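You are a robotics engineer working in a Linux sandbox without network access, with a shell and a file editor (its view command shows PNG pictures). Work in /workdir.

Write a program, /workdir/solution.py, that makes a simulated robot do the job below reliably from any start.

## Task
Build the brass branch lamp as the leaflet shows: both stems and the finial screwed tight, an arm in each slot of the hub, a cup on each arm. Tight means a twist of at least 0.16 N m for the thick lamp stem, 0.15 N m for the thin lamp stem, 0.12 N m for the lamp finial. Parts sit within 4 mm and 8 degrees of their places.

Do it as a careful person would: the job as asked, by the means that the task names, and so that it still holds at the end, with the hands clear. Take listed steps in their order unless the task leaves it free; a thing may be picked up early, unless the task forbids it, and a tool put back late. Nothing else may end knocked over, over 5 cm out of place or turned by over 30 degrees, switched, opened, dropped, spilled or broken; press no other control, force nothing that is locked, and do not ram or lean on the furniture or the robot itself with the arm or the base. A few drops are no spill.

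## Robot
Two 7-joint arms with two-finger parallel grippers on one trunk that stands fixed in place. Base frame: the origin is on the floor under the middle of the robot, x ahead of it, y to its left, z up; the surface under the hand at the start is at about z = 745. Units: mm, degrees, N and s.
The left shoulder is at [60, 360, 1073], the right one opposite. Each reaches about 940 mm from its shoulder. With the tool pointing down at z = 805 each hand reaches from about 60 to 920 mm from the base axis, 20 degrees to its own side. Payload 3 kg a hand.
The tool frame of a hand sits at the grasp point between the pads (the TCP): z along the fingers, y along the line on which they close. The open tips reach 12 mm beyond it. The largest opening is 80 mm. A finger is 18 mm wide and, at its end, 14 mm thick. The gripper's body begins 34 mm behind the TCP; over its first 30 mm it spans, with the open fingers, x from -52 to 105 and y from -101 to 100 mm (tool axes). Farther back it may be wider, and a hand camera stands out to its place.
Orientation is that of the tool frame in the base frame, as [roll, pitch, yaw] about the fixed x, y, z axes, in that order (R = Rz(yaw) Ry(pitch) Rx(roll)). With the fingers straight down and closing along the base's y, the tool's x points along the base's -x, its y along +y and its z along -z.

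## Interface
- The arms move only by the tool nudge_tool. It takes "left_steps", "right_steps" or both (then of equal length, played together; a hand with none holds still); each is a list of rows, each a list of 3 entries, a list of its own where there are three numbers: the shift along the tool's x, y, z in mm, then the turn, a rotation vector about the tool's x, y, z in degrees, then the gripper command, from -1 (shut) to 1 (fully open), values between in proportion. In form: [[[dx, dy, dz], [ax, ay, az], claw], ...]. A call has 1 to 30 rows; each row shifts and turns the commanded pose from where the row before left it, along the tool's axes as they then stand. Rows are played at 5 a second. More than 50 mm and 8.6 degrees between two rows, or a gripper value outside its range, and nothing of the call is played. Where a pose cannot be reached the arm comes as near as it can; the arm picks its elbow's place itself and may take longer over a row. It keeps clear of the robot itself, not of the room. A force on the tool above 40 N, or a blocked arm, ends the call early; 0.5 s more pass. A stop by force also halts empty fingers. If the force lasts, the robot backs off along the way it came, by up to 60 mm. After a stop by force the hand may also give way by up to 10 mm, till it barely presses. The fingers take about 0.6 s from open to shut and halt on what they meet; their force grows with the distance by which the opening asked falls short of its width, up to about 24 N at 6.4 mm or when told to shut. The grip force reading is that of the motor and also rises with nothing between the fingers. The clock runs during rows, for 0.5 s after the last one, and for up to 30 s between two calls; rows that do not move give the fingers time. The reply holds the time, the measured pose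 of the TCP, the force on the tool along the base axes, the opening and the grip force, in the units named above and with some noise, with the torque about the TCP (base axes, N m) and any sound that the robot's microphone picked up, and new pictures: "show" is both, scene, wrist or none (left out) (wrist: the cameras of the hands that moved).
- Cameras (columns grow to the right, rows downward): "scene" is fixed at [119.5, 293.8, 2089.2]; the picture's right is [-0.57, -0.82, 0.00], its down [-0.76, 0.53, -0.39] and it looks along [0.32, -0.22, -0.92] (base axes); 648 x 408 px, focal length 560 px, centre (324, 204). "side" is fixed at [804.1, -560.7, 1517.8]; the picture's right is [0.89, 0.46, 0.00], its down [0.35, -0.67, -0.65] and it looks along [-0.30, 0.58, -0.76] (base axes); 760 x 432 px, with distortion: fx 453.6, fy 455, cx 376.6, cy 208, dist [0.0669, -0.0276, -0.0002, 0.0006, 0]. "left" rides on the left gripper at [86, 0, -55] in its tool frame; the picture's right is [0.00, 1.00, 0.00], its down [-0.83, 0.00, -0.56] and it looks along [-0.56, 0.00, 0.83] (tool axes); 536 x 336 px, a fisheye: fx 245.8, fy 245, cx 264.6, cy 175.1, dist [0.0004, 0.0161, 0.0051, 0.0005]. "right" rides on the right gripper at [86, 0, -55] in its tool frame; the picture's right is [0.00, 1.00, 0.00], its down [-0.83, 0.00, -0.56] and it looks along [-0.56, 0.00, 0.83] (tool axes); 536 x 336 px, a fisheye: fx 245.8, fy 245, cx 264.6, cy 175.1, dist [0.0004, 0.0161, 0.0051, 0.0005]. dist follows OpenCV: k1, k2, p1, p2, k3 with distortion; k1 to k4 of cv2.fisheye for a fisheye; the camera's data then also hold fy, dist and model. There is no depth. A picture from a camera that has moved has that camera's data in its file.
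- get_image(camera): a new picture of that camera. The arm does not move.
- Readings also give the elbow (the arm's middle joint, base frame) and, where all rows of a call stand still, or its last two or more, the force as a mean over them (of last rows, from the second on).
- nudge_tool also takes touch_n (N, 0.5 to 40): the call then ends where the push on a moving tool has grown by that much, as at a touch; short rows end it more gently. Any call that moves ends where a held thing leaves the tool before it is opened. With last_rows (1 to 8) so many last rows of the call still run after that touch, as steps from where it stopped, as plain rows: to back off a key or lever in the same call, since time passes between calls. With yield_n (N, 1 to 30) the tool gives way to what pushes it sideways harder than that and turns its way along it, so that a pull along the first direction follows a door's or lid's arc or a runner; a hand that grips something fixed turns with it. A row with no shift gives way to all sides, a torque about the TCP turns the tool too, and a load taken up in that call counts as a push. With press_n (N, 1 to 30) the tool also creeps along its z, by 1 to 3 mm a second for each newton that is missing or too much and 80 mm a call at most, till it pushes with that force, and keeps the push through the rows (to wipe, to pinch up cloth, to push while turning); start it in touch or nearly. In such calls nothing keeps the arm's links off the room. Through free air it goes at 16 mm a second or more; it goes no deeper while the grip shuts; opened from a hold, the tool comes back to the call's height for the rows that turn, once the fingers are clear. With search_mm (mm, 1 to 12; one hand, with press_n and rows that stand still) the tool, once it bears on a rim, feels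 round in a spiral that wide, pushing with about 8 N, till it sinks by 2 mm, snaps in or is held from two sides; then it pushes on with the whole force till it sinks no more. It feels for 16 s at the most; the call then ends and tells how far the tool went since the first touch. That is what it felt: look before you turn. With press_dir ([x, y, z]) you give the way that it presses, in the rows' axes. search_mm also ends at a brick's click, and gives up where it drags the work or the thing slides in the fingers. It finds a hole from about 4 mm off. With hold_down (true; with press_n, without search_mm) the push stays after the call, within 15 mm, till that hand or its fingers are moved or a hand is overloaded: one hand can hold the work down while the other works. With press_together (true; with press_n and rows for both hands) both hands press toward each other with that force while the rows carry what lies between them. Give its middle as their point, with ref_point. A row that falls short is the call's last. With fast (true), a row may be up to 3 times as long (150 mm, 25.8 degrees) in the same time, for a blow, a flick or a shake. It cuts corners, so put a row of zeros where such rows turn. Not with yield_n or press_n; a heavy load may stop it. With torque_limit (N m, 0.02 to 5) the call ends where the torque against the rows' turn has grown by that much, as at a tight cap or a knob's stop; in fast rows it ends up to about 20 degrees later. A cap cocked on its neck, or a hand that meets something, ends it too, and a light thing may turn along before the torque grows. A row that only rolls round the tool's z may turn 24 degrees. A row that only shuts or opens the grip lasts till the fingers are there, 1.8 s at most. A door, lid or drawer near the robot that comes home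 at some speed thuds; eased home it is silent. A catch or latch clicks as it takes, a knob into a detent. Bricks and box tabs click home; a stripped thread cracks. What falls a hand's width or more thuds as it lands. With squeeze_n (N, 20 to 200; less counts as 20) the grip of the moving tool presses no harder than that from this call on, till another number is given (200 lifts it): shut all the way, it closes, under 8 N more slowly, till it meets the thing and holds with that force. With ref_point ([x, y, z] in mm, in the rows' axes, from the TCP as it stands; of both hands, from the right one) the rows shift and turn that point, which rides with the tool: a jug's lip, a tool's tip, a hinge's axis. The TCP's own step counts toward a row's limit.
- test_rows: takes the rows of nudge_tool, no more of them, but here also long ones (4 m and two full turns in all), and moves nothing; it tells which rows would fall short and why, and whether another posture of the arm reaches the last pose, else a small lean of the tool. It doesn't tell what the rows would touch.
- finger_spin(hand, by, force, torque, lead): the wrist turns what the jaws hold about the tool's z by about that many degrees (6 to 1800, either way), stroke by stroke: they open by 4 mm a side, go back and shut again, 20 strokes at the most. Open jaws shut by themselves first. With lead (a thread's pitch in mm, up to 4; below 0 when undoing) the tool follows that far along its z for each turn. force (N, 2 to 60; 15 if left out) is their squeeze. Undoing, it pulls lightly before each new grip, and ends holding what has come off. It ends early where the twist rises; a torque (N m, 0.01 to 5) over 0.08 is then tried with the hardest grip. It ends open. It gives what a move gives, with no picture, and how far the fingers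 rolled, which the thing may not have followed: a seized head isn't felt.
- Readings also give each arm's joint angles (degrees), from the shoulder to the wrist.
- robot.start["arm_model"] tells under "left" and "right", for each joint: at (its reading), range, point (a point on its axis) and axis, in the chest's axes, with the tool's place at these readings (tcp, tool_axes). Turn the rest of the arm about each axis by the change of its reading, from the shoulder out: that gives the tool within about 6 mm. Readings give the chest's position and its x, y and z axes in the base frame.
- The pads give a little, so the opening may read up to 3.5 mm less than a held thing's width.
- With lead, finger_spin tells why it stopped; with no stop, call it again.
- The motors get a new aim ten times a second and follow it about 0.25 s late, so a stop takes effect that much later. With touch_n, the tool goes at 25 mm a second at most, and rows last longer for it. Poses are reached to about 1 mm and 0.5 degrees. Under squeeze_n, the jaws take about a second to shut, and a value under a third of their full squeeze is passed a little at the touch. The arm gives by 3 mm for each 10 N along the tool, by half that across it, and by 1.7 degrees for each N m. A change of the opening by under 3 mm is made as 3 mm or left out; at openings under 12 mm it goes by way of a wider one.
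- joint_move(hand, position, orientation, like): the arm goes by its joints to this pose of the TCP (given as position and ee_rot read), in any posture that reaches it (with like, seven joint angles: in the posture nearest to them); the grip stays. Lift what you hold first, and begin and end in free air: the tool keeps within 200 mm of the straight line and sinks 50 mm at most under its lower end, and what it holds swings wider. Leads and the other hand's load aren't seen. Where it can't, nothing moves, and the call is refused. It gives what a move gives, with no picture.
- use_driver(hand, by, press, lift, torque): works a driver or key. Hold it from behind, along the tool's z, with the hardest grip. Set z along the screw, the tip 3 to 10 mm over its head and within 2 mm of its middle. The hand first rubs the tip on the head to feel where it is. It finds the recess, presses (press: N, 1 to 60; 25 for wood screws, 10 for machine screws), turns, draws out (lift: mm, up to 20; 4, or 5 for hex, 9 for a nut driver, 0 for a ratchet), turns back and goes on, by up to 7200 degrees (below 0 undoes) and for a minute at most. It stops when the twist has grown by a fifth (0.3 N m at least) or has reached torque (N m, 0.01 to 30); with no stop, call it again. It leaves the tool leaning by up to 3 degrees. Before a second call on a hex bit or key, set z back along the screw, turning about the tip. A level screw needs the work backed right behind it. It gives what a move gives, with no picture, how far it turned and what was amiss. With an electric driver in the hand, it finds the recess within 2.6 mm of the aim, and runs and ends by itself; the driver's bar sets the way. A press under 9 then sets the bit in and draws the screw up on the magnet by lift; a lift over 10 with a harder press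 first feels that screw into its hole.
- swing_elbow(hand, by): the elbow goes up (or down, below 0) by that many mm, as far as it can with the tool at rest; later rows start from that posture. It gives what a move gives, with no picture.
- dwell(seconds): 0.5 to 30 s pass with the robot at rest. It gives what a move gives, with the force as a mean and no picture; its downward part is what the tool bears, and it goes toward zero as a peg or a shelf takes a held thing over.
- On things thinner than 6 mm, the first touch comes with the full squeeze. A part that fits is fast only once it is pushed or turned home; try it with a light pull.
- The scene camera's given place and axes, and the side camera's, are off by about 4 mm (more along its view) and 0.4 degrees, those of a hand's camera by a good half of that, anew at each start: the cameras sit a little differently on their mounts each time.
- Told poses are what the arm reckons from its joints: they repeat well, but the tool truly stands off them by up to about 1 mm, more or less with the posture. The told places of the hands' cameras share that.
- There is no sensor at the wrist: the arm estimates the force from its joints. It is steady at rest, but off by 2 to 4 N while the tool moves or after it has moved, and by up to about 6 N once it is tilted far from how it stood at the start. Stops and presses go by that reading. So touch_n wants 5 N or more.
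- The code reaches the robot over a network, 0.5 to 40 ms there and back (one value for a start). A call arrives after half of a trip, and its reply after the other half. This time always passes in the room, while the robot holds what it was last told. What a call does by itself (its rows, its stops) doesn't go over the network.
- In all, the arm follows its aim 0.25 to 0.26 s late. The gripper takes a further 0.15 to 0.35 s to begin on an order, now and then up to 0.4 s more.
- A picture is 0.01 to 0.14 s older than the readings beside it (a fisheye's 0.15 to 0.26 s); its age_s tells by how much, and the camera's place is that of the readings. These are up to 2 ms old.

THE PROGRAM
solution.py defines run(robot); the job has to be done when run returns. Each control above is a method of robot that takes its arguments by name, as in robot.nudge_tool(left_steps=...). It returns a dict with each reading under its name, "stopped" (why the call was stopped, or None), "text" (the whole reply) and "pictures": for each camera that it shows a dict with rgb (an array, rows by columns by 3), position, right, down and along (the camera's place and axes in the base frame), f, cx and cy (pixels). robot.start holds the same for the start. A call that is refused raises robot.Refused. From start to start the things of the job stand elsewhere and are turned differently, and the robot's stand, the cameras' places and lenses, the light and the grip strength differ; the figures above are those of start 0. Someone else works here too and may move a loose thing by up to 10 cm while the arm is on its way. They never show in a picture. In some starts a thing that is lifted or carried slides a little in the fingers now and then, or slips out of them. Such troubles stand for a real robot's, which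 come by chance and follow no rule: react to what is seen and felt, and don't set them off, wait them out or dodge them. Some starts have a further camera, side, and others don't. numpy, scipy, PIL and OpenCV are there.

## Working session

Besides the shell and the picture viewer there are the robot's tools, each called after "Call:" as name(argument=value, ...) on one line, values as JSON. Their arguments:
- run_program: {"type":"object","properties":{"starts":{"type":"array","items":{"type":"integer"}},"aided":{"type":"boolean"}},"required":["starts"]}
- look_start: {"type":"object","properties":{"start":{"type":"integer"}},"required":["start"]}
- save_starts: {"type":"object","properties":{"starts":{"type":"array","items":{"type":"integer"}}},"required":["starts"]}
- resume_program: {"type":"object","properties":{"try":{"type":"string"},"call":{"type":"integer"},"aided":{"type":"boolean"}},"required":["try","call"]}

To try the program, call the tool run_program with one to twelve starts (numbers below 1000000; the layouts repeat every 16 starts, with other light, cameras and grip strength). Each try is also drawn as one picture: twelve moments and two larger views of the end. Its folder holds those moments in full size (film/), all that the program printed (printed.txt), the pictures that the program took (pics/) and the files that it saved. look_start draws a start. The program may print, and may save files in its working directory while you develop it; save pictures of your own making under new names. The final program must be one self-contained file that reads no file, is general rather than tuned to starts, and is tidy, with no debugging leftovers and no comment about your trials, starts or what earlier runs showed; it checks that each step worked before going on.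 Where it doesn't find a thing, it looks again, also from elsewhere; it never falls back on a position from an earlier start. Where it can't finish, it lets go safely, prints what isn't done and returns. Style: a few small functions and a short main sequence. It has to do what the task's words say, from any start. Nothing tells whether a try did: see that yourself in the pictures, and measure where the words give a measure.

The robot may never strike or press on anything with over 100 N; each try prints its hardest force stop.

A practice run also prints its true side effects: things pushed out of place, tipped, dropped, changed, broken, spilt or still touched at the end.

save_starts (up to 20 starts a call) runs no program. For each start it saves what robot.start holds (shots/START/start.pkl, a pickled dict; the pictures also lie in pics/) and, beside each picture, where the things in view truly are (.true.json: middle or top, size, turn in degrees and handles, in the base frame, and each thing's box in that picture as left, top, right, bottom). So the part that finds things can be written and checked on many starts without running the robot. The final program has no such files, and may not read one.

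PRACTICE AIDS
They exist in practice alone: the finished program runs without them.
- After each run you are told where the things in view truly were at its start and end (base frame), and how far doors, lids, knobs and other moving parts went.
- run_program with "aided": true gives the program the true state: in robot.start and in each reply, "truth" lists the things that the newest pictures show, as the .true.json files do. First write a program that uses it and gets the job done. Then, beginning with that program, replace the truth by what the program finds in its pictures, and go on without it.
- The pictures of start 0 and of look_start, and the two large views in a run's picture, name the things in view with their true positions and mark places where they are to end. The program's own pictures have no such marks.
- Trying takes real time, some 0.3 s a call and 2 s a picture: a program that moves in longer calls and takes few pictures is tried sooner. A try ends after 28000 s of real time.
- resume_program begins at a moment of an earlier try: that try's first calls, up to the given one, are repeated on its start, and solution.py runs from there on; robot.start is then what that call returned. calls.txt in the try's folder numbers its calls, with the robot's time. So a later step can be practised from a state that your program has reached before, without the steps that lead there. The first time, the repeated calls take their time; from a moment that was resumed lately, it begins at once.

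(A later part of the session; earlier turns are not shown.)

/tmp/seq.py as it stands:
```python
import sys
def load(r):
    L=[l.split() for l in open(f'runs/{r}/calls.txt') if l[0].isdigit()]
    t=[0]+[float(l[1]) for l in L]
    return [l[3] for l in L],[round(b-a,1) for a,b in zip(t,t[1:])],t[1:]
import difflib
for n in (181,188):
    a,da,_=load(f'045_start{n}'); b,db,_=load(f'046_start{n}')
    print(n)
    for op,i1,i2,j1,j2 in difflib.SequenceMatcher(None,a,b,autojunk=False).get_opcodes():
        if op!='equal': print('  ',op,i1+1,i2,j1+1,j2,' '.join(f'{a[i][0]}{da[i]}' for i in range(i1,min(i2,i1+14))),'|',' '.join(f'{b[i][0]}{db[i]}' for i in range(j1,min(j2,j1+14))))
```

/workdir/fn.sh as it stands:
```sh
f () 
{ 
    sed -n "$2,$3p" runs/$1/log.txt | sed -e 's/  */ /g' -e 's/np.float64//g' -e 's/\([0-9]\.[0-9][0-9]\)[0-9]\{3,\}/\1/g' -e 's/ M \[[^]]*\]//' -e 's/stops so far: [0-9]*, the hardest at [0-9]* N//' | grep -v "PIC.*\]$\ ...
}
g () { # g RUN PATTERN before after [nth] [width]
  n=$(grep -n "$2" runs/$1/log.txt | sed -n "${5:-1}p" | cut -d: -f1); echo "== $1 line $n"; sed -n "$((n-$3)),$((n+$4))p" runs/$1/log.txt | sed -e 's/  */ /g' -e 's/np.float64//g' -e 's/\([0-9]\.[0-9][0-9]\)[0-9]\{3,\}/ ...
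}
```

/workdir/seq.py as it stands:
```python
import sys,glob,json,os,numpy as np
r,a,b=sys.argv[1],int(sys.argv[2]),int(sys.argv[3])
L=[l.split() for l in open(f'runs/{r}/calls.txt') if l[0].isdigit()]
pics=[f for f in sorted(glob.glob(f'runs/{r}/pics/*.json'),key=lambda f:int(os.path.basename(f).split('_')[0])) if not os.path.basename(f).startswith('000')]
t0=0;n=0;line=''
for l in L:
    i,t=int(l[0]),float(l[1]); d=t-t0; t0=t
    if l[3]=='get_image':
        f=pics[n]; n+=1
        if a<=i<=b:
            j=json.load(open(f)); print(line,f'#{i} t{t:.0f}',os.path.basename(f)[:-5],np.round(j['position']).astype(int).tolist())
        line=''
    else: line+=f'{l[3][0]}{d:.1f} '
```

```bash
cd /workdir; cat src/j_carry.py src/l_main.py
```

```text
# ---------------------------------------------------------------- taking and passing parts

def close_on(hand, part, hold):
    """Shuts the fingers on a part; tells whether they hold it as meant."""
    hand.grip(0)
    if hand.width > part.shape.widths[hold] + 2:   # a part that lies askew needs time to turn
        hand.play(still=5)
    log("  width", hand.width, "nominal", part.shape.widths[hold])  #DEV
    return abs(hand.width - part.shape.widths[hold]) < 2.5 + 0.05 * hand.width


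def take(hand, part, hold, ideal):
    """Records a part in the hand, squared by the pads; ideal is where the tool would be for an exact grasp."""
    off = inverse(ideal) @ hand.pose
    roll, pitch, _ = rotation_vector(off)
    roll *= part.shape is ARM and part.shape.widths[hold] > 5   # held by its thin edges, it stays aslant
    grasp = part.shape.grasps[hold] @ shift(z=6) @ turn(X, roll) @ shift(off[0, 3], 0, off[2, 3] - 6) @ turn(Y, pitch)
    part.put(hand.pose @ inverse(grasp), hand)
    hand.part, hand.hold = part, hold


def check_hold(hand, views):
    """Measures how the part sits in the fingers; tells whether it was made out."""
    part = hand.part
    if hand.empty:
        raise Trouble(f"the {part.shape.name} has slipped out")
    alone = all(view.hand is hand for view in views)   # its own camera judges distance badly, and tells only of a clear slide
    tilt = 0.4 if part.shape.widths[hand.hold] < 5 else 1.8   # the pads keep a flat part square
    result = locate(part.shape, part.pose, views, [1 if alone else 2, 0.6, 2.5, tilt, 4, tilt], hand.pose)
    if result.support < 0.6:
        slid = locate(part.shape, part.pose, views, [4, 0.6, 5, 3, 14, 3], hand.pose, 70)
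        result = slid if slid.support > 0.6 and slid.merit > result.merit + 15 else result
    change = inverse(hand.pose) @ result.pose @ inverse(part.pose) @ hand.pose  #DEV
    log("  hold", part.shape.name, "support %.2f" % result.support, result.merit, "change", change[:3, 3], rotation_vector(change))  #DEV
    if result.support > 0.45 and not (alone and np.less(gap(result.pose @ hand.grasp, hand.pose), (5, 12)).all()):
        part.put(result.pose, hand)
    tru(part)  #DEV
    return result.support > 0.45


def release(hand):
    """Opens the fingers where they are; returns the part that they held."""
    part, hand.part = hand.part, None
    if part:
        part.put(part.pose)
    if hand.opening < 1:
        hand.grip(hand.width + 2 * PLAY)
    return part


def let_go(hand):
    release(hand)
    hand.move(hand.aim @ BACK[2])


def sight(bench, part, views):
    """Corrects where a loose part is; one on the lamp does not stand out from above, and goes by the lamp."""
    if part.carrier:
        find_lamp(bench, views)
        return True
    result = locate(part.shape, part.pose, views, FLAT)
    log("  see support %.2f" % result.support, "moved", gap(result.pose, part.pose))  #DEV
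    part.put(result.pose)
    tru(part)  #DEV
    return result.support > 0.35


def lift(bench, hand):
    """Lifts the part just gripped; an arm in a slot is drawn out gently, and put back if it jams."""
    start, slotted = hand.aim, hand.part.slotted
    free = hand.go(LIFT @ start, 3, touch_n=12) if slotted else hand.go(LIFT @ start, 12)
    if free and not hand.empty:
        return
    bench.missed.append((start, 0.3))   # another grasp may do better
    if hand.slipped or hand.empty or not slotted:
        raise hand.mishap()
    hand.feel(start, 3)
    let_go(hand)
    raise Trouble("the arm jams in its slot")


def come_near(bench, choice, least):
    """Looks at the chosen part from close by, and returns the pick as adjusted to what is seen."""
    hand, part = choice.hand, choice.part
    park(bench, hand.other)
    for _ in range(3):
        travel(bench, hand, choice.tool @ BACK[2], choice.joints)
        if not sight(bench, part, [hand.look()]):
            raise Trouble(f"the {part.shape.name} is not where it was")
        earlier, choice = choice, any_pick(bench, [hand], [part], least, choice)
        if not choice:
            bench.missed.append((earlier.tool, 0.6))
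            raise Trouble(f"there is no room to grip the {part.shape.name}")
        if np.less(gap(hand.pose, choice.tool @ BACK[2]), (20, 20)).all():
            break
    return choice


def pick(bench, choice, least=None):
    """Grips the chosen part and lifts it; returns the hand."""
    hand, part, shape = choice.hand, choice.part, choice.part.shape
    log("pick", shape.name, hand.name, "hold", choice.hold, "cost %.1f" % choice.cost, brief(part.pose))  #DEV
    choice = come_near(bench, choice, least)
    width = shape.widths[choice.hold]
    hand.opening = min(width + 2 * PLAY, 80)
    hand.move(choice.tool @ BACK[1], 12)
    low = bench.tip_height(choice.tool[None], np.array([width]))[0] < 1.5
    short = hand.feel(choice.tool @ shift(z=1.5 * low), 1.5 if low else 3)
    log("  short %.1f" % short, "low", low)  #DEV
    if short > 4.5 or not close_on(hand, part, choice.hold):
        bench.missed.append((choice.tool, 1))
        let_go(hand)
        raise Trouble(f"the {shape.name} was not gripped")
    bench.loose.remove(part)
    take(hand, part, choice.hold, part.pose @ choice.turn @ shape.grasps[choice.hold])
    lift(bench, hand)
    check_hold(hand, [hand.look()])
    return hand


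def meeting(bench, giver, least):
    """The best way for the other hand to take a part over: its grasp, and both hands' poses and joint angles."""
    taker, shape = giver.other, giver.part.shape
    places = meeting_places(bench, shape)
    places = places[ball_room(as_balls(apply(places, shape.middle)[:, None], 75), bench.obstacles(giver.part)) > 0]
    after = crowding(shape, giver.grasp, giver.width) + least[taker]
    first, giving = bench.rate(giver, (places @ giver.grasp)[:, None] @ BACK[[2, 0]], giver.width, giver.part, margin=20)
    first += giver.effort(giving[:, 1]) + 12 * bench.peril(apply(places, shape.middle))
    places, first, giving = (column[np.argsort(first)[:300]] for column in (places, first, giving[:, 1]))
    options = []
    for index in np.argsort(after, None)[:6]:
        turned, hold = np.unravel_index(index, after.shape)
        grasp = shape.turns[turned] @ shape.grasps[hold]
        ways = (places @ grasp)[:, None] @ BACK[[0, 2]]
        second, taking = bench.rate(taker, ways, shape.widths[hold], giver.part, margin=20)
        cost = first + second + after[turned, hold] + taker.effort(taking[:, 1])
        options += [(cost[i], hold, grasp, places[i], giving[i], taking[i]) for i in np.flatnonzero(np.isfinite(cost))]
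    for cost, hold, grasp, place, giving, taking in sorted(options, key=lambda option: option[0]):
        arms = ball_room(taker.chain.links(taking), giver.balls(giving)).min()
        if min(arms, ball_room(giver.chain.links(giving[None]), taker.balls(taking[0]))[0]) > 35:
            log("handover", giver.name, "to hold", hold, "cost %.1f" % cost, brief(place))  #DEV
            return hold, grasp, place, giving, taking[1]


def hand_over(bench, giver, hold, grasp, place, giving, taking):
    """Passes a part to the other hand, unless it is seen to have slid to where that grasp has no room."""
    taker, part = giver.other, giver.part
    park(bench, taker)
    travel(bench, giver, place @ giver.grasp, giving)
    travel(bench, taker, part.pose @ grasp @ BACK[2], taking)
    if not check_hold(giver, [giver.look(), taker.look()]):
        raise Trouble(f"the {part.shape.name} is not seen in the fingers")
    turned = gap(part.shape.turns @ part.shape.grasps[hold], grasp)[1].argmin()
    if np.isinf(crowding(part.shape, giver.grasp, giver.width, 0)[turned, hold]) or gap(part.pose, place)[1] > 20:
        return
    taker.opening = min(part.shape.widths[hold] + 2 * PLAY, 80)
    taker.move(part.pose @ grasp @ shift(z=-45), 8)
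    if taker.feel(part.pose @ grasp) > 4.5 or not close_on(taker, part, hold):
        let_go(taker)
        raise Trouble(f"the {part.shape.name} was not handed over")
    ideal = part.pose @ grasp
    release(giver)
    take(taker, part, hold, ideal)
    giver.move(giver.aim @ BACK[2])
    check_hold(taker, [giver.look(), taker.look()])


def resting_poses(hand):
    """How the held part may be set down on the origin, and at what cost; as a last resort it is left to topple."""
    shape = hand.part.shape
    rests = [min(rest @ shape.turns, key=lambda turned: (turned @ hand.grasp)[2, 2]) for rest in shape.rests]
    for rest, cost in [(rest, 0) for rest in rests] + [(DOWN @ hand.part.offset, 60)]:
        rest = shift(*-apply(rest, shape.middle)[:2], -apply(rest, shape.cloud)[:, 2].min()) @ rest
        fall = max(0, -2 - apply(rest @ hand.grasp, finger_points(hand.width, FINGER_CORNERS))[:, 2].min())
        if (rest @ hand.grasp)[2, 2] < -0.6:
            yield shift(z=fall) @ rest, cost + 3 * fall + 3 * (rest @ hand.grasp)[2, 2]


def put_down(bench, hand, taker=None):
    """Sets the held part down in a free spot of the board; with a taker, in one where that hand can pick it up."""
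    part, shape = hand.part, hand.part.shape
    spots = np.array([(x, y) for x in range(-110, 111, 22) for y in range(-350, 351, 25)]) + bench.board
    free = np.minimum(cKDTree(bench.obstacles(part)[:, :2]).query(spots)[0], norm(spots - bench.lamp[0].pose[:2, 3]) - 125)
    free = np.minimum(free - norm(shape.cloud - shape.middle).max(), 25)
    spots = spots[np.argsort(norm(spots - (400, 0 if taker else hand.pose[1, 3])) - 20 * free)[:16]]
    rests, costs = map(np.array, zip(*resting_poses(hand)))
    places = (shift(*spots.T, BOARD)[:, None, None] @ yaws(45)[:, None] @ rests).reshape(-1, 4, 4)
    tools = places @ hand.grasp
    cost, joints = bench.rate(hand, np.stack([tools @ BACK[2], tools, shift(z=40) @ tools], 1), hand.width, part)
    if taker:
        cost += np.minimum(bench.rate(taker, (places @ shape.grasps[0])[:, None] @ BACK, shape.widths[0], part)[0], 50)
    best = np.argmin(cost + np.resize(costs, len(cost)))
    if np.isinf(cost[best]):
        raise Trouble(f"there is no place for the {shape.name}")
    log("put down", brief(places[best]), cost[best], costs[best % len(costs)])  #DEV
    park(bench, hand.other)
    travel(bench, hand, shift(z=40) @ tools[best], joints[best, 2])
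    hand.feel(shift(z=-2) @ tools[best], 3)
    part.put(places[best])
    bench.loose.append(part)
    let_go(hand)


def move_aside(bench, part):
    """Moves a loose part to a free spot; tells whether a hand could get at it."""
    choice = any_pick(bench, bench.hands, [part])
    if choice:
        put_down(bench, pick(bench, choice))
    return bool(choice)


def uncover(bench, shape):
    """Moves a part out from under the branches, taking off the cups and arms above it; tells whether that can be done."""
    bare = copy(bench)
    bare.lamp = bench.lamp[:1 + len(COLUMN)]
    wanted = any_pick(bare, bench.hands, bench.lying(shape))
    while wanted and bench.lamp != bare.lamp:
        carriers = [part.carrier for part in bench.lamp]
        place = min((part for part in bench.lamp if part.shape in (ARM, CUP) and part not in carriers),
                    key=lambda part: norm((part.pose - wanted.tool)[:2, 3]))
        bench.lamp.remove(place)
        bench.loose.append(copy(place))
        if not move_aside(bench, bench.loose[-1]):
            break
        if move_aside(bench, wanted.part):
            return True
    return False


def fetch(bench, shape, goal):
    """Gets a part into a hand, and into a grasp, that can seat it at the goal."""
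    direct, least = prospects(bench, shape, goal)
    log("fetch", shape.name, brief(goal), "direct", [cost[shape.seating] for cost in direct.values()])  #DEV
    if np.isinf(list(direct.values())).all():
        raise Trouble(f"no hand gets to the place of the {shape.name}")
    for _ in range(10):
        hand = next((hand for hand in bench.hands if hand.part), None)
        if not hand:
            choice = next_pick(bench, shape, least)
            if not choice:
                freed = uncover(bench, shape)
                raise Trouble(f"one {shape.name} lay under the branches" if freed else f"no {shape.name} can be taken")
            hand = pick(bench, choice, least if choice.part.shape is shape else None)
        if hand.part.shape is not shape:
            put_down(bench, hand)
            continue
        now = np.inf
        if shape.seating[hand.hold] and hand.grasp[2, 2] < (-0.98 if shape.thread else 0):
            now = seating_ways(bench, hand, shape, goal, hand.grasp[None], hand.width)[0][0]
        least[hand][hand.hold] += HANDOVER   # so that the part is not passed to and fro
        passed = (passes(bench, shape)[hand][hand.hold] + least[hand.other]).min()
        relayed = relay_cost(shape, direct)[hand.hold]
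        if now <= min(passed, relayed) + 2 and np.isfinite(now):
            return hand
        way = passed < relayed and meeting(bench, hand, least)
        if way:
            hand_over(bench, hand, *way)
        else:
            put_down(bench, hand, min(direct, key=lambda other: direct[other].min()))
    raise Trouble(f"no hand can seat the {shape.name}")


# ---------------------------------------------------------------- the job

def free_hands(bench):
    """Backs the hands away from whatever they are close to, and sets down what they hold."""
    for hand in bench.hands:
        hand.play(still=2)
        if hand.empty:
            release(hand)
        balls = np.vstack([bench.obstacles(hand.part), hand.other.balls()])
        if hand.pose[2, 3] < BOARD + 40 or hand_room(hand.pose[None], hand.width, balls)[0] < 12:
            hand.feel(LIFT @ hand.aim if hand.part else hand.aim @ BACK[2], 10, 12)
    for hand in bench.hands:
        if hand.part:
            put_down(bench, hand)


def find_strays(bench):
    """Looks for missing parts on the lamp itself, at the places that they were meant for."""
    views = []
    for place in bench.vacant():
        if bench.missing(place.shape) and (place.carrier in bench.lamp or place.shape is CUP and len(bench.lamp) > len(COLUMN)):
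            views = views or look_at_lamp(bench)
            result = on_lamp(place.shape, place.pose, views)
            if sits(result, place.pose) and result.support > 0.55 and place.carrier in bench.lamp:
                bench.lamp.append(place)
                continue
            result = max((locate(place.shape, shift(z=up) @ place.pose, views, ASKEW) for up in (4, place.shape.entry)),
                         key=lambda result: result.merit)
            if result.support > 0.55:
                result = locate(place.shape, result.pose, views + look_closely(bench, place), ASKEW)
            if result.support > 0.55:
                bench.loose.append(Part(place.shape, inverse(bench.lamp[0].pose) @ result.pose, bench.lamp[0]))


def look_round(bench, setbacks):
    """Finds the parts; after a setback, and while any is missing, it looks from elsewhere."""
    for aside in np.roll((0, -70, 70), setbacks // 2):
        survey(bench, aside)
        if bench.lamp:
            find_strays(bench)
        if not any(bench.missing(shape) for shape in KIT):
            return
    if not bench.lamp:
        raise Trouble("the foot is not found")


def draw_near(bench, hand):
    """Slides the lamp by its thick stem toward the robot, if its far side would be out of reach."""
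    foot = bench.lamp[0]
    moves = np.array([(-x, y, 0) for x in range(0, 46, 15) for y in (-20, 0, 20) if np.hypot(x, y) < 48])
    others = cKDTree(np.vstack([part.cloud for part in bench.loose] + [BLOCKS[:, :3] + (*bench.board, 0)])[:, :2])
    ends = foot.pose[:2, 3] + moves[:, :2]
    room = others.query(ends)[0]
    move = moves[np.argmin(np.maximum(ends[:, 0], 650) + norm(moves) / 20 - np.minimum(room, 110) / 3 + 99 * (room < 74))]
    log("draw near", move)  #DEV
    if move[0]:
        hand.feel(hand.aim @ inverse(BACK[2]), 10)
        hand.grip(0)
        hand.move(shift(*move) @ hand.aim, 5)
        foot.put(shift(*move) @ foot.pose)
        let_go(hand)


def turn_hub(bench, hub):
    """Chooses the turn of the hub at which the hands reach its slots most easily."""
    turns = hub.pose @ turn(Z, np.arange(0, 72, 6))
    tools = shift(z=30) @ turns[:, None, None] @ IN_SLOTS[:, None] @ ARM.grasps[1:3]
    awkward = np.min([hand.chain.reach(tools.reshape(-1, 4, 4))[1] for hand in bench.hands], 0)
    cost = np.minimum(awkward.reshape(tools.shape[:3]).min(2), 20).sum(1)
    log("hub turn", cost)  #DEV
    hub.put(turns[np.argmin(cost + np.roll(cost, 1) + np.roll(cost, -1))], hub.carrier)


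def mount(bench, place):
    hand = fetch(bench, place.shape, place.pose)
    seat(bench, hand, place)
    return hand


def build_column(bench):
    for place in bench.vacant():
        if place.shape is HUB:
            turn_hub(bench, place)
        if place.shape in COLUMN:
            hand = mount(bench, place)
            if place.shape is THICK:
                draw_near(bench, hand)
            checkpoint(bench)  #DEV


def build_branches(bench):
    """Mounts the arms from the farthest to the nearest, then the cups from left to right."""
    find_slots(bench, look_at_lamp(bench))
    for shape, axis in ((ARM, 0), (CUP, 1)):
        for place in sorted(bench.vacant(), key=lambda place: -place.pose[axis, 3]):
            if place.shape is shape:
                mount(bench, place)
                checkpoint(bench)  #DEV


def retighten(bench):
    """Twists the finial once more: the three threads lie in a row, so each of them bears that twist."""
    finial = bench.places[len(COLUMN)]
    choice = best_pick(bench, bench.hands, [finial], PLAIN[:1])
    if not choice:
        raise Trouble("the finial is out of reach")
    hand, grasp = choice.hand, inverse(finial.pose) @ choice.tool
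    park(bench, hand.other)
    travel(bench, hand, choice.tool @ BACK[2], choice.joints)
    find_lamp(bench, [hand.look()])
    hand.opening = FINIAL.widths[0] + 2 * PLAY
    hand.move(finial.pose @ grasp @ BACK[1], 12)
    tight = hand.feel(finial.pose @ grasp, 3) < 3 and tighten(hand, FINIAL, THICK.twist)
    let_go(hand)
    checkpoint(bench)  #DEV
    if not tight:
        raise Trouble("the threads are not felt to be tight")


def inspect(bench):
    """Looks over the arms and cups once more; one that does not sit right no longer counts as mounted."""
    views = look_at_lamp(bench)
    find_slots(bench, views)
    for part in [part for part in bench.lamp if part.shape in (ARM, CUP)]:
        if not (sits(on_lamp(part.shape, part.pose, views), part.pose)
                or sits(on_lamp(part.shape, part.pose, look_closely(bench, part)), part.pose)):
            bench.lamp = [other for other in bench.lamp if part not in (other, other.carrier)]
            raise Trouble(f"one {part.shape.name} no longer sits right")


def build(bench):
    """Builds on from what stands; after trouble it looks round anew, as long as that leads further."""
    progress = []
    while len(progress) < 20 and progress.count(len(bench.lamp)) < 7:
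        try:
            free_hands(bench)
            look_round(bench, len(progress))
            for stray in [part for part in bench.loose if part.carrier]:
                move_aside(bench, stray)
            build_column(bench)
            build_branches(bench)
            retighten(bench)
            inspect(bench)
            return True
        except Exception as trouble:
            print("Setback:", trouble)
            log("UNEXPECTED", __import__("traceback").format_exc()) if not isinstance(trouble, Trouble) else None  #DEV
            log("TROUBLE", trouble)  #DEV
            on_trouble(bench)  #DEV
            progress.append(len(bench.lamp))
    return False


def clear_away(bench):
    """Empties and parks the hands; what cannot be set down in a chosen spot is lowered where it is."""
    with suppress(Exception):
        free_hands(bench)
    for hand in bench.hands:
        try:
            if hand.part:
                hand.feel(shift(z=TABLE - hand.pose[2, 3]) @ hand.aim)
                let_go(hand)
            park(bench, hand)
        except Exception as trouble:
            print(f"Not done: the {hand.name} hand is not parked, as", trouble)


def run(robot):
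    warnings.simplefilter("ignore")
    bench = Bench(robot)
    inspected = build(bench)
    clear_away(bench)
    if inspected:
        print("The lamp is built.")
    else:
        print("Not done:", ", ".join([place.shape.name for place in bench.vacant()] + ["the last check of threads and seats"]))
```

```bash
cd /workdir; . ./fn.sh; grep -n "TROUBLE" runs/059_start198/log.txt | head -3; g 059_start198 "TROUBLE" 60 10 1 230
```

```text
879:TROUBLE the arm is not where it was
1107:TROUBLE no arm can be taken
1334:TROUBLE no arm can be taken
== 059_start198 line 879
 width 3.9 nominal 4.2
 #402 r t978.8 [ 620.4 -297.1 890.5] [-0.8, -80.6, -89.3] F [ 2. 3.6 -1.1] w 18.0 0.1 q [-19 46 3 105 79 105 29] 
 #403 r t979.9 [ 620.6 -355.6 881.2] [-0.8, -80.6, -89.3] F [ 1.9 2.5 -0.4] w 18.0 0.1 q [-23 50 1 100 75 109 30] 
 #404 r PIC 119
 #405 l PIC 120
 hold arm support 0.85 152 change [-0.1 0.8 0.4] [-0. -0.2 0.2]
 arm [ 621.2 -259.9 887.7] yaw 89.6 tilt 0.3
seat arm left [621. 84. 870.2] yaw 109.9 tilt 0.0
 #406 r t984.0 [ 486.6 -420.5 1070.8] [-180.0, -0.2, 142.3] F [-0.8 2.5 0.8] w 18.0 0.1 q [ -8 -20 0 140 0 60 30] 
 #407 l t985.2 [ 700.2 -119.9 997.7] [-179.8, 27.5, 90.1] F [-2.4 0.4 -1.9] w 3.9 29.2 q [ 31 44 3 70 26 54 -70] 
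 #408 l t986.6 [ 746.1 134. 1044.8] [-179.8, 27.6, 109.9] F [-1.6 2.5 -0.9] w 3.9 29.0 q [ 13 25 1 93 30 50 -73] 
 #409 l t987.9 [665.8 133.5 935.1] [179.9, 27.8, 109.9] F [-2.2 3.1 -1.6] w 3.9 28.9 q [ 19 21 0 116 43 33 -86] 
 #410 l PIC 121
 lamp left support 0.73 137 moved [ 0.5 -0.7 -0. ] to [641.4 28.8]
 hold arm support 0.80 84 change [-0.5 -0.5 0.8] [-0.1 1.6 -0. ]
 arm [669.9 124.3 934.3] yaw 109.8 tilt 0.2
 #411 r t989.9 [ 486.7 -420.2 1070.7] [-180.0, -0.3, 142.3] F [-0.3 3. -0.1] w 80.1 0.0 q [ -8 -20 0 140 0 60 30] 
 peek right rating 1.4 cost 9.0 eye [ 461.2 -124.4 960.9] tilt 12
 #412 r t992.4 [528.3 -56.8 925.4] [-179.8, 11.8, -134.9] F [0.8 2.9 0.3] w 80.1 0.0 q [ 31 10 2 134 5 25 -16] 
 #413 r PIC 122
 lamp right support 0.79 137 moved [-0.3 1.5 -1.1] to [641.1 30.4]
 hold arm support 0.79 78 change [-1.1 -0.5 1.2] [-0.1 1.6 0. ]
 arm [670. 122.7 933.5] yaw 109.8 tilt 1.6
 #414 l t996.5 [617.2 95.9 897.1] [-179.7, 27.3, 110.2] F [-2.1 1.8 0.3] w 3.9 29.2 q [ 21 21 4 122 48 25 -88] 
 #415 r PIC 123
 lamp right support 0.79 139 moved [-0.3 1.5 -1.1] to [641. 30.3]
 hold arm support 0.81 62 change [ 1. -0. -0.1] [-0. -1.2 0. ]
 arm [621. 85.9 895.3] yaw 109.9 tilt 0.8
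 #416 l t997.9 [618.3 93. 895.1] [-179.8, 26.2, 110.2] F [-1.3 0.9 -1.1] w 3.9 29.1 q [ 22 22 3 122 46 24 -85] 
 #417 l t999.2 [617.9 92.5 887.4] [-179.8, 26.3, 110.2] F [-2.7 0.7 -1.4] w 3.9 29.3 q [ 22 22 4 122 47 24 -86] 
 short 0.7, then at 14.0
 #418 r PIC 124
 lamp right support 0.80 141 moved [-0.4 1.5 -1.1] to [641. 30.3]
 hold arm support 0.78 48 change [0.2 0. 0.3] [ 0. 0.3 -0. ]
 arm [621.7 82.7 885. ] yaw 110.0 tilt 2.1
 tip off [ 0.2 0.1 13.4] entry 19.3
 #419 l t1002.0 [617.9 93.3 874.3] [-179.9, 26.8, 110.0] F [-3.9 2. 2.3] w 3.9 29.0 q [ 21 24 5 121 49 22 -89] 
 pressed to 0.7
 #420 l t1003.5 [617.8 93.2 873.9] [-179.8, 26.8, 110.0] F [-1.5 0.5 -1. ] w 18.0 0.1 q [ 20 24 5 121 49 22 -89] 
 #421 l PIC 125
 lamp left support 0.79 110 moved [ 0.3 -0.8 -0.2] to [641.7 28.1]
 #422 r PIC 126
 lamp right support 0.79 135 moved [-0.4 1.6 -1.1] to [641. 30.4]
 seated? arm support 0.71 51 [ 1. -0.9 -0.9] [ 0.5 2.5 -0.8]
 arm [622.1 84.6 869.3] yaw 109.1 tilt 2.6
 #423 l t1006.4 [608.6 117.8 925.7] [-179.9, 26.3, 110.5] F [-3.3 2.1 -0.4] w 18.0 0.0 q [ 20 15 2 126 44 27 -85] 
CHECKPOINT call 423 lamp 10 YAWS []
fetch arm [583.4 26.9 870.2] yaw -178.1 tilt 0.0 direct [array([4. , 3.6, 3.2, 4.1, inf]), array([3.8, 3.3, 3.1, 3.3, inf])]
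pick arm right hold 43 cost 36.3 [459.1 125.2 753.9] yaw -1.2 tilt 90.5
 #424 l t1008.3 [ 486.8 419.9 1070.7] [-179.8, 0.3, 103.3] F [-1.2 1.3 0.2] w 18.0 0.1 q [ -6 -20 -2 140 0 60 -84] 
 #425 r t1009.3 [518.9 -65.6 983.8] [-179.8, 11.9, -135.1] F [-1.5 4. 1.6] w 80.1 0.0 q [ 30 2 2 134 4 33 -16] 
 #426 r t1011.7 [451.4 131.8 825.5] [179.9, -16.6, -10.3] F [-0.4 2.1 1.1] w 80.1 0.0 q [ 51 32 2 113 -32 30 -90] 
 #427 r PIC 127
 see support 0.00 moved ((0.0), (3.83e-16))
 arm [459.1 125.2 753.9] yaw -1.2 tilt 90.5
TROUBLE the arm is not where it was
 #428 l t1013.4 [ 486.8 419.8 1070.7] [-180.0, -0.1, 103.3] F [-0.9 0.9 1.5] w 18.0 0.0 q [ -6 -20 -2 140 -1 60 -84] 
 #429 r t1014.3 [451.7 131.5 825.4] [179.9, -16.5, -10.5] F [-0.5 2.1 1. ] w 80.1 0.0 q [ 51 32 2 113 -32 30 -90] 
 peek left rating 0.3 cost 1.0 eye [ 495. 139.3 1043. ] tilt 19
 #430 r t1015.6 [451.8 1.4 825.1] [-179.8, -16.8, -10.6] F [-3.1 2.4 0.1] w 80.1 0.1 q [ 39 21 2 134 -45 20 -86] 
 #431 r t1018.4 [ 487.2 -419.5 1070.2] [-180.0, 0.0, -98.0] F [-0.6 1.4 -0.2] w 80.1 0.1 q [ -8 -20 0 140 0 60 -90] 
 #432 l t1021.5 [558.6 139. 962.3] [179.9, -19.0, -179.8] F [-0.2 -0.3 0.4] w 18.0 0.0 q [ 21 16 1 111 7 71 18] 
 #433 l PIC 128
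 peek left rating 0.3 cost 1.5 eye [ 532.8 139.3 1061.3] tilt 2
```

```bash
cd /workdir; ls runs/059_start198 runs/059_start198/film; grep -n "^[0-9. ]*pick\|pick arm\|handover\|put down" runs/059_start198/log.txt | cut -c1-200 | head -30
```

```text
runs/059_start198:
calls.txt
film
film.png
log.txt
pics
printed.txt
solution.py
state107.pkl
state149.pkl
state174.pkl
state218.pkl
state280.pkl
state311.pkl
state367.pkl
state423.pkl
state67.pkl

runs/059_start198/film:
00_0s.png
01_37s.png
02_67s.png
03_180s.png
04_224s.png
05_358s.png
06_490s.png
07_763s.png
08_945s.png
09_1301s.png
10_1522s.png
11_1771s.png
72:pick thick stem right hold 1 cost 25.2 [ 510.1 -298.9  770.6] yaw 155.3 tilt 90.0
87:handover right to hold 0 cost 12.2 [620.5 -70.  890. ] yaw 120.0 tilt 0.0
153:pick hub left hold 0 cost 12.1 [ 650.5 -121.1  753.6] yaw 2.4 tilt 0.2
234:pick thin stem right hold 1 cost 25.0 [ 720.8 -321.5  765.2] yaw -163.3 tilt 89.9
251:handover right to hold 0 cost 12.0 [620.5 -70.  890. ] yaw 120.0 tilt 0.0
316:pick dish left hold 0 cost 17.5 [510.5 380.6 752.6] yaw 37.4 tilt 0.2
377:pick finial left hold 1 cost 31.6 [ 502.8 -167.8  766.1] yaw 158.8 tilt 92.0
395:handover left to hold 0 cost 17.7 [ 620.5   70.  1070. ] yaw -90.0 tilt 0.0
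476:pick arm left hold 23 cost 28.7 [697.5 319.7 758.3] yaw -3.4 tilt 90.0
493:handover left to hold 0 cost 19.5 [565.5 190.  970. ] yaw -30.0 tilt 0.0
586:pick arm left hold 0 cost 23.1 [666.6 225.6 775.9] yaw -90.0 tilt 1.9
651:pick arm right hold 43 cost 31.3 [474.3  51.8 758. ] yaw -85.2 tilt 90.0
669:handover right to hold 10 cost 28.6 [ 510.5   70.  1070. ] yaw -150.0 tilt 0.0
693:handover left to hold 2 cost 12.2 [620.5 190.  970. ] yaw -120.0 tilt 0.0
762:pick arm left hold 6 cost 35.1 [721.4 225.5 775.8] yaw -90.0 tilt 1.8
780:handover left to hold 11 cost 21.9 [ 620.5 -170.   890. ] yaw 90.0 tilt 0.0
803:handover right to hold 2 cost 11.0 [ 620.5 -260.   890. ] yaw 90.0 tilt 0.0
870:pick arm right hold 43 cost 36.3 [459.1 125.2 753.9] yaw -1.2 tilt 90.5
```

```bash
cd /workdir; . ./fn.sh; f 059_start198 55 72 200; echo ...; f 059_start198 648 672 200; python3 seq.py 059_start198 0 430 | grep -i "png\|jpg" | awk '{print}' | cut -c1-170 | head -140
```

```text
 survey foot [640.5 29.3 753. ] yaw 0.0 tilt 0.0
 survey dish [510.5 380.6 752.6] yaw 37.4 tilt 0.2
 survey hub [ 650.5 -121.1 753.6] yaw 2.4 tilt 0.2
 survey thick stem [ 510.1 -298.9 770.6] yaw 155.3 tilt 90.0
 survey cup [ 471.9 -296.1 753.3] yaw 23.2 tilt 0.1
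 survey cup [ 461.6 -205.5 753.1] yaw -3.3 tilt 0.1
 survey cup [ 590. -240.1 753. ] yaw -0.1 tilt 0.0
 survey cup [ 702.3 -218.6 752.8] yaw 18.8 tilt 0.1
 survey cup [ 629.9 -319.3 753.2] yaw 4.7 tilt 0.1
 survey thin stem [ 720.8 -321.5 765.2] yaw -163.3 tilt 89.9
 survey arm [666.6 225.6 775.9] yaw -90.0 tilt 1.9
 survey arm [721.4 225.5 775.8] yaw -90.0 tilt 1.8
 survey arm [474.3 51.8 758. ] yaw -85.2 tilt 90.0
 survey arm [697.5 319.7 758.3] yaw -3.4 tilt 90.0
 survey arm [459.1 125.2 753.9] yaw -1.2 tilt 90.5
 survey finial [ 502.8 -167.8 766.1] yaw 158.8 tilt 92.0
fetch thick stem [640.5 29.3 785. ] yaw 0.0 tilt 0.0 direct [array([0.9]), array([0.9])]
pick thick stem right hold 1 cost 25.2 [ 510.1 -298.9 770.6] yaw 155.3 tilt 90.0
...
 #311 l t833.4 [704.5 77.5 946.6] [179.7, 13.3, 37.7] F [-0.5 0.7 -2.1] w 18.0 0.0 q [ 20 39 1 79 12 69 -126] 
CHECKPOINT call 311 lamp 8 YAWS []
fetch arm [625.2 -28.8 870.2] yaw -106.1 tilt 0.0 direct [array([50.8, inf, inf, inf, inf]), array([2.8, 2.1, 1.7, 1.5, 1.3])]
pick arm right hold 43 cost 31.3 [474.3 51.8 758. ] yaw -85.2 tilt 90.0
 #312 l t836.4 [ 486.5 419.4 1070.4] [180.0, -0.1, 61.7] F [-0.8 0.7 -1. ] w 18.0 0.1 q [ -7 -20 -1 140 -1 60 -126] 
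 #313 r t838.7 [477.7 -85.5 875.9] [-179.4, -4.2, -94.1] F [0.1 2.6 0.3] w 80.1 0.0 q [ 34 12 0 136 -7 35 -46] 
 #314 r t840.0 [477.6 45. 826.1] [-179.4, -4.3, -94.1] F [-1.2 1.8 0.4] w 80.1 0.0 q [ 44 28 0 118 -6 36 -37] 
 see support 0.93 moved ((1.31), (0.20))
 arm [473.4 52.7 758. ] yaw -85.4 tilt 90.0
 #316 r t841.9 [477.8 43.9 791.4] [-179.4, -4.2, -94.7] F [ 0. 2.1 -0.1] w 30.9 0.1 q [ 44 33 0 117 -6 33 -36] 
 #317 r t846.2 [478.1 41.6 766.3] [-179.4, -4.2, -94.6] F [-2.5 2.5 2.2] w 30.9 0.1 q [ 44 36 0 117 -6 30 -36] stopped in row 18 (right hand): the force on the tool changed by as mu 
 short 1.7 low True
 #318 r t847.4 [478.1 41.6 766.3] [-179.4, -4.2, -94.6] F [-2.7 2.3 2.2] w 17.1 29.2 q [ 44 36 0 117 -6 30 -36] 
 width 17.1 nominal 16.5
 #319 r t848.5 [477.4 41.1 801. ] [-179.4, -4.3, -94.7] F [-0.1 2.9 0.3] w 17.1 29.1 q [ 44 31 1 118 -6 34 -36] 
 hold arm support 0.81 118 change [ 0. 0. -1.3] [0.3 0.6 2.4]
 arm [473.5 52.2 792.7] yaw -85.7 tilt 90.0
handover right to hold 10 cost 28.6 [ 510.5 70. 1070. ] yaw -150.0 tilt 0.0
 #321 r t851.4 [477. -88.7 801. ] [-179.4, -4.2, -94.7] F [ 0.1 1.9 -0.7] w 17.1 29.1 q [ 34 22 -1 136 -8 25 -45] 
 #322 r t852.5 [557.9 -88.7 801.1] [-179.4, -4.2, -94.6] F [-1.4 2.2 -0.9] w 17.1 28.9 q [ 30 30 -1 121 -7 31 -50] 
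```

View /workdir/runs/059_start198/film.png

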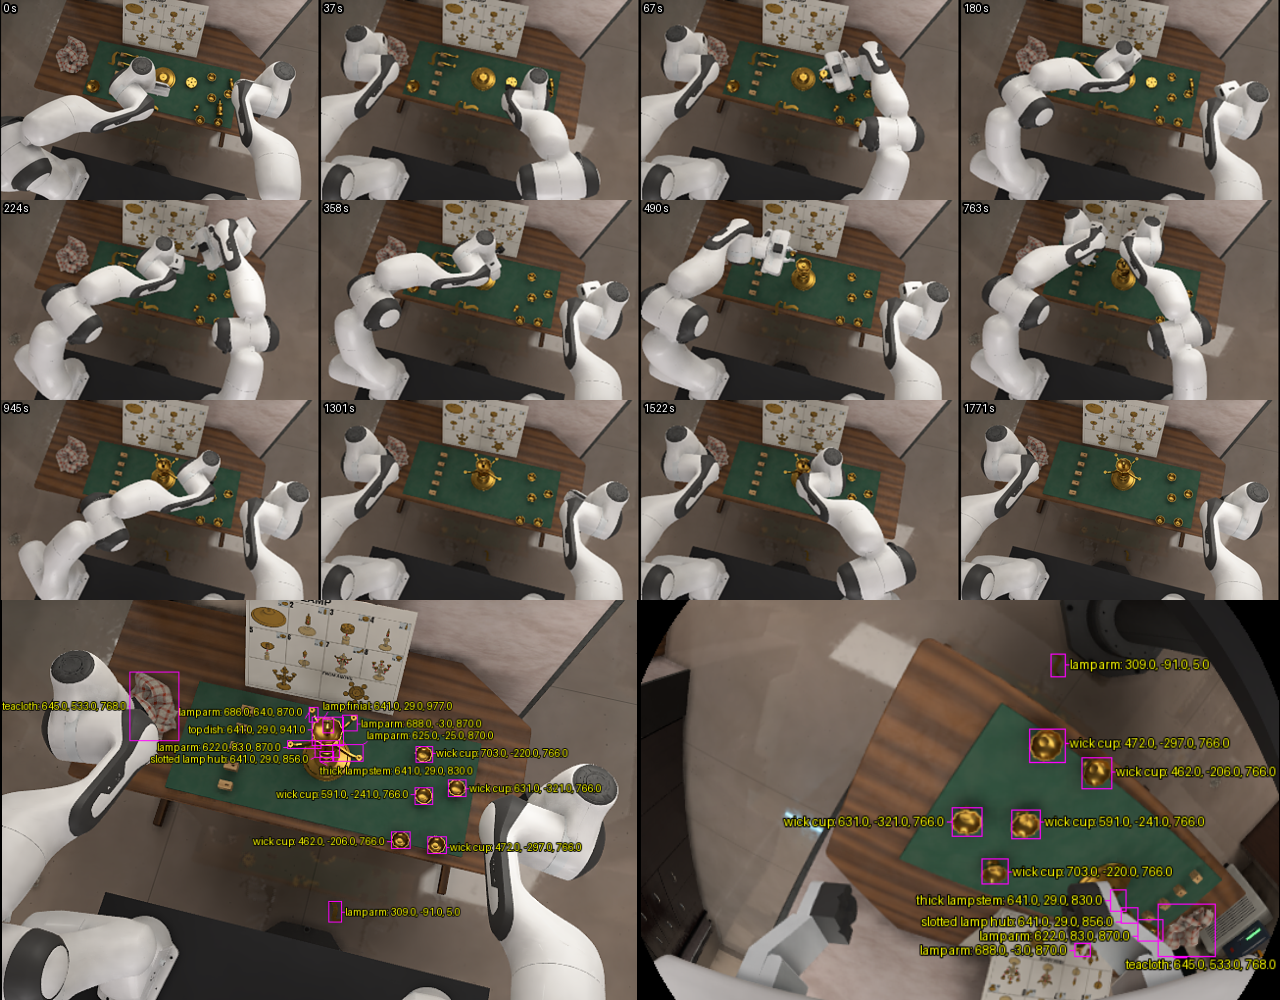

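```bash
cd /workdir; grep -n -i "thud\|sound\|heard" runs/059_start198/calls.txt runs/059_start198/log.txt | cut -c1-260 | head -20; sed -n 650,760p runs/059_start198/log.txt | grep PIC | cut -c1-60; python3 seq.py 059_start198 300 330 | cut -c1-200; ls runs/059_start198/pics | sed -n 1,6p
```

```text
runs/059_start198/log.txt:639:    #307 l t829.8 [694.   69.8 887. ] [179.9, 15.4, 37.8] F [ 0.8  2.5 -3. ] M [-0.48, 0.8, 0.2] w 3.9 28.8 q [  21   42    1   82   14   64 -128]   heard: thud, thud
    #315 r PIC 93 [ 1.4 -0.5  1.1] [-3. -1. -0.]
    #320 r PIC 94 [ 0.9 -0.2  0.9] [-2.  0. -0.]
    #328 r PIC 95 [ 1.2 -0.2  0.9] [-2. -1.  0.]
    #329 l PIC 96 [-0.6  0.2  0.1] [-3. -0.  0.]
    #335 r PIC 97 [ 1.1 -0.4  1.4] [-2. -0. -0.]
    #336 l PIC 98 [-0.6 -0.2  0.1] [-2.  1.  1.]
    #340 l PIC 99 [-0.5 -0.3  0.5] [-2. -1. -1.]
    #341 r PIC 100 [ 0.4 -1.5  0.6] [-4.  0. -0.]
    #347 l PIC 101 [-0.2  0.   0.2] [-3.  0.  0.]
    #348 r PIC 102 [-0.  -0.6  1.1] [-2. -4. -1.]
    #352 r PIC 103 [ 0.8 -0.8  0.4] [-2. -0. -0.]
    #355 l PIC 104 [-0.3  0.3  0.3] [-3. -0. -1.]
    #357 l PIC 105 [-0.3  0.3  0.3] [-3. -0. -1.]
    #358 l PIC 106 [-0.3  0.3  0.3] [-3. -0. -1.]
    #359 r PIC 107 [1.  0.  1.1] [-2.  1.  0.]
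    #362 l PIC 108 [-0.1  0.3  0.4] [-3. -0. -1.]
    #365 l PIC 109 [-0.3  0.3  0.3] [-3. -0. -1.]
    #366 r PIC 110 [1.4 0.1 0.9] [-2. -1.  0.]
n1.1 n1.3  #300 t821 337_right [721, -204, 916]
n2.2 n1.3 n0.7 n1.4 n0.8 n1.5 n0.7 n0.9  #309 t831 346_left [769, 129, 922]
 #310 t832 347_right [721, -204, 916]
n1.7 j3.0 j2.3 j1.3  #315 t840 352_right [470, -36, 886]
n1.6 n4.3 n1.2 n1.1  #320 t849 357_right [469, -40, 861]
j2.6 j1.1 j2.1 n2.3 j2.0 n4.5 j1.1  #328 t865 366_right [458, -31, 1082]
 #329 t865 367_left [627, 137, 968]
000_left.json
000_left.png
000_right.json
000_right.png
000_scene.json
000_scene.png
```

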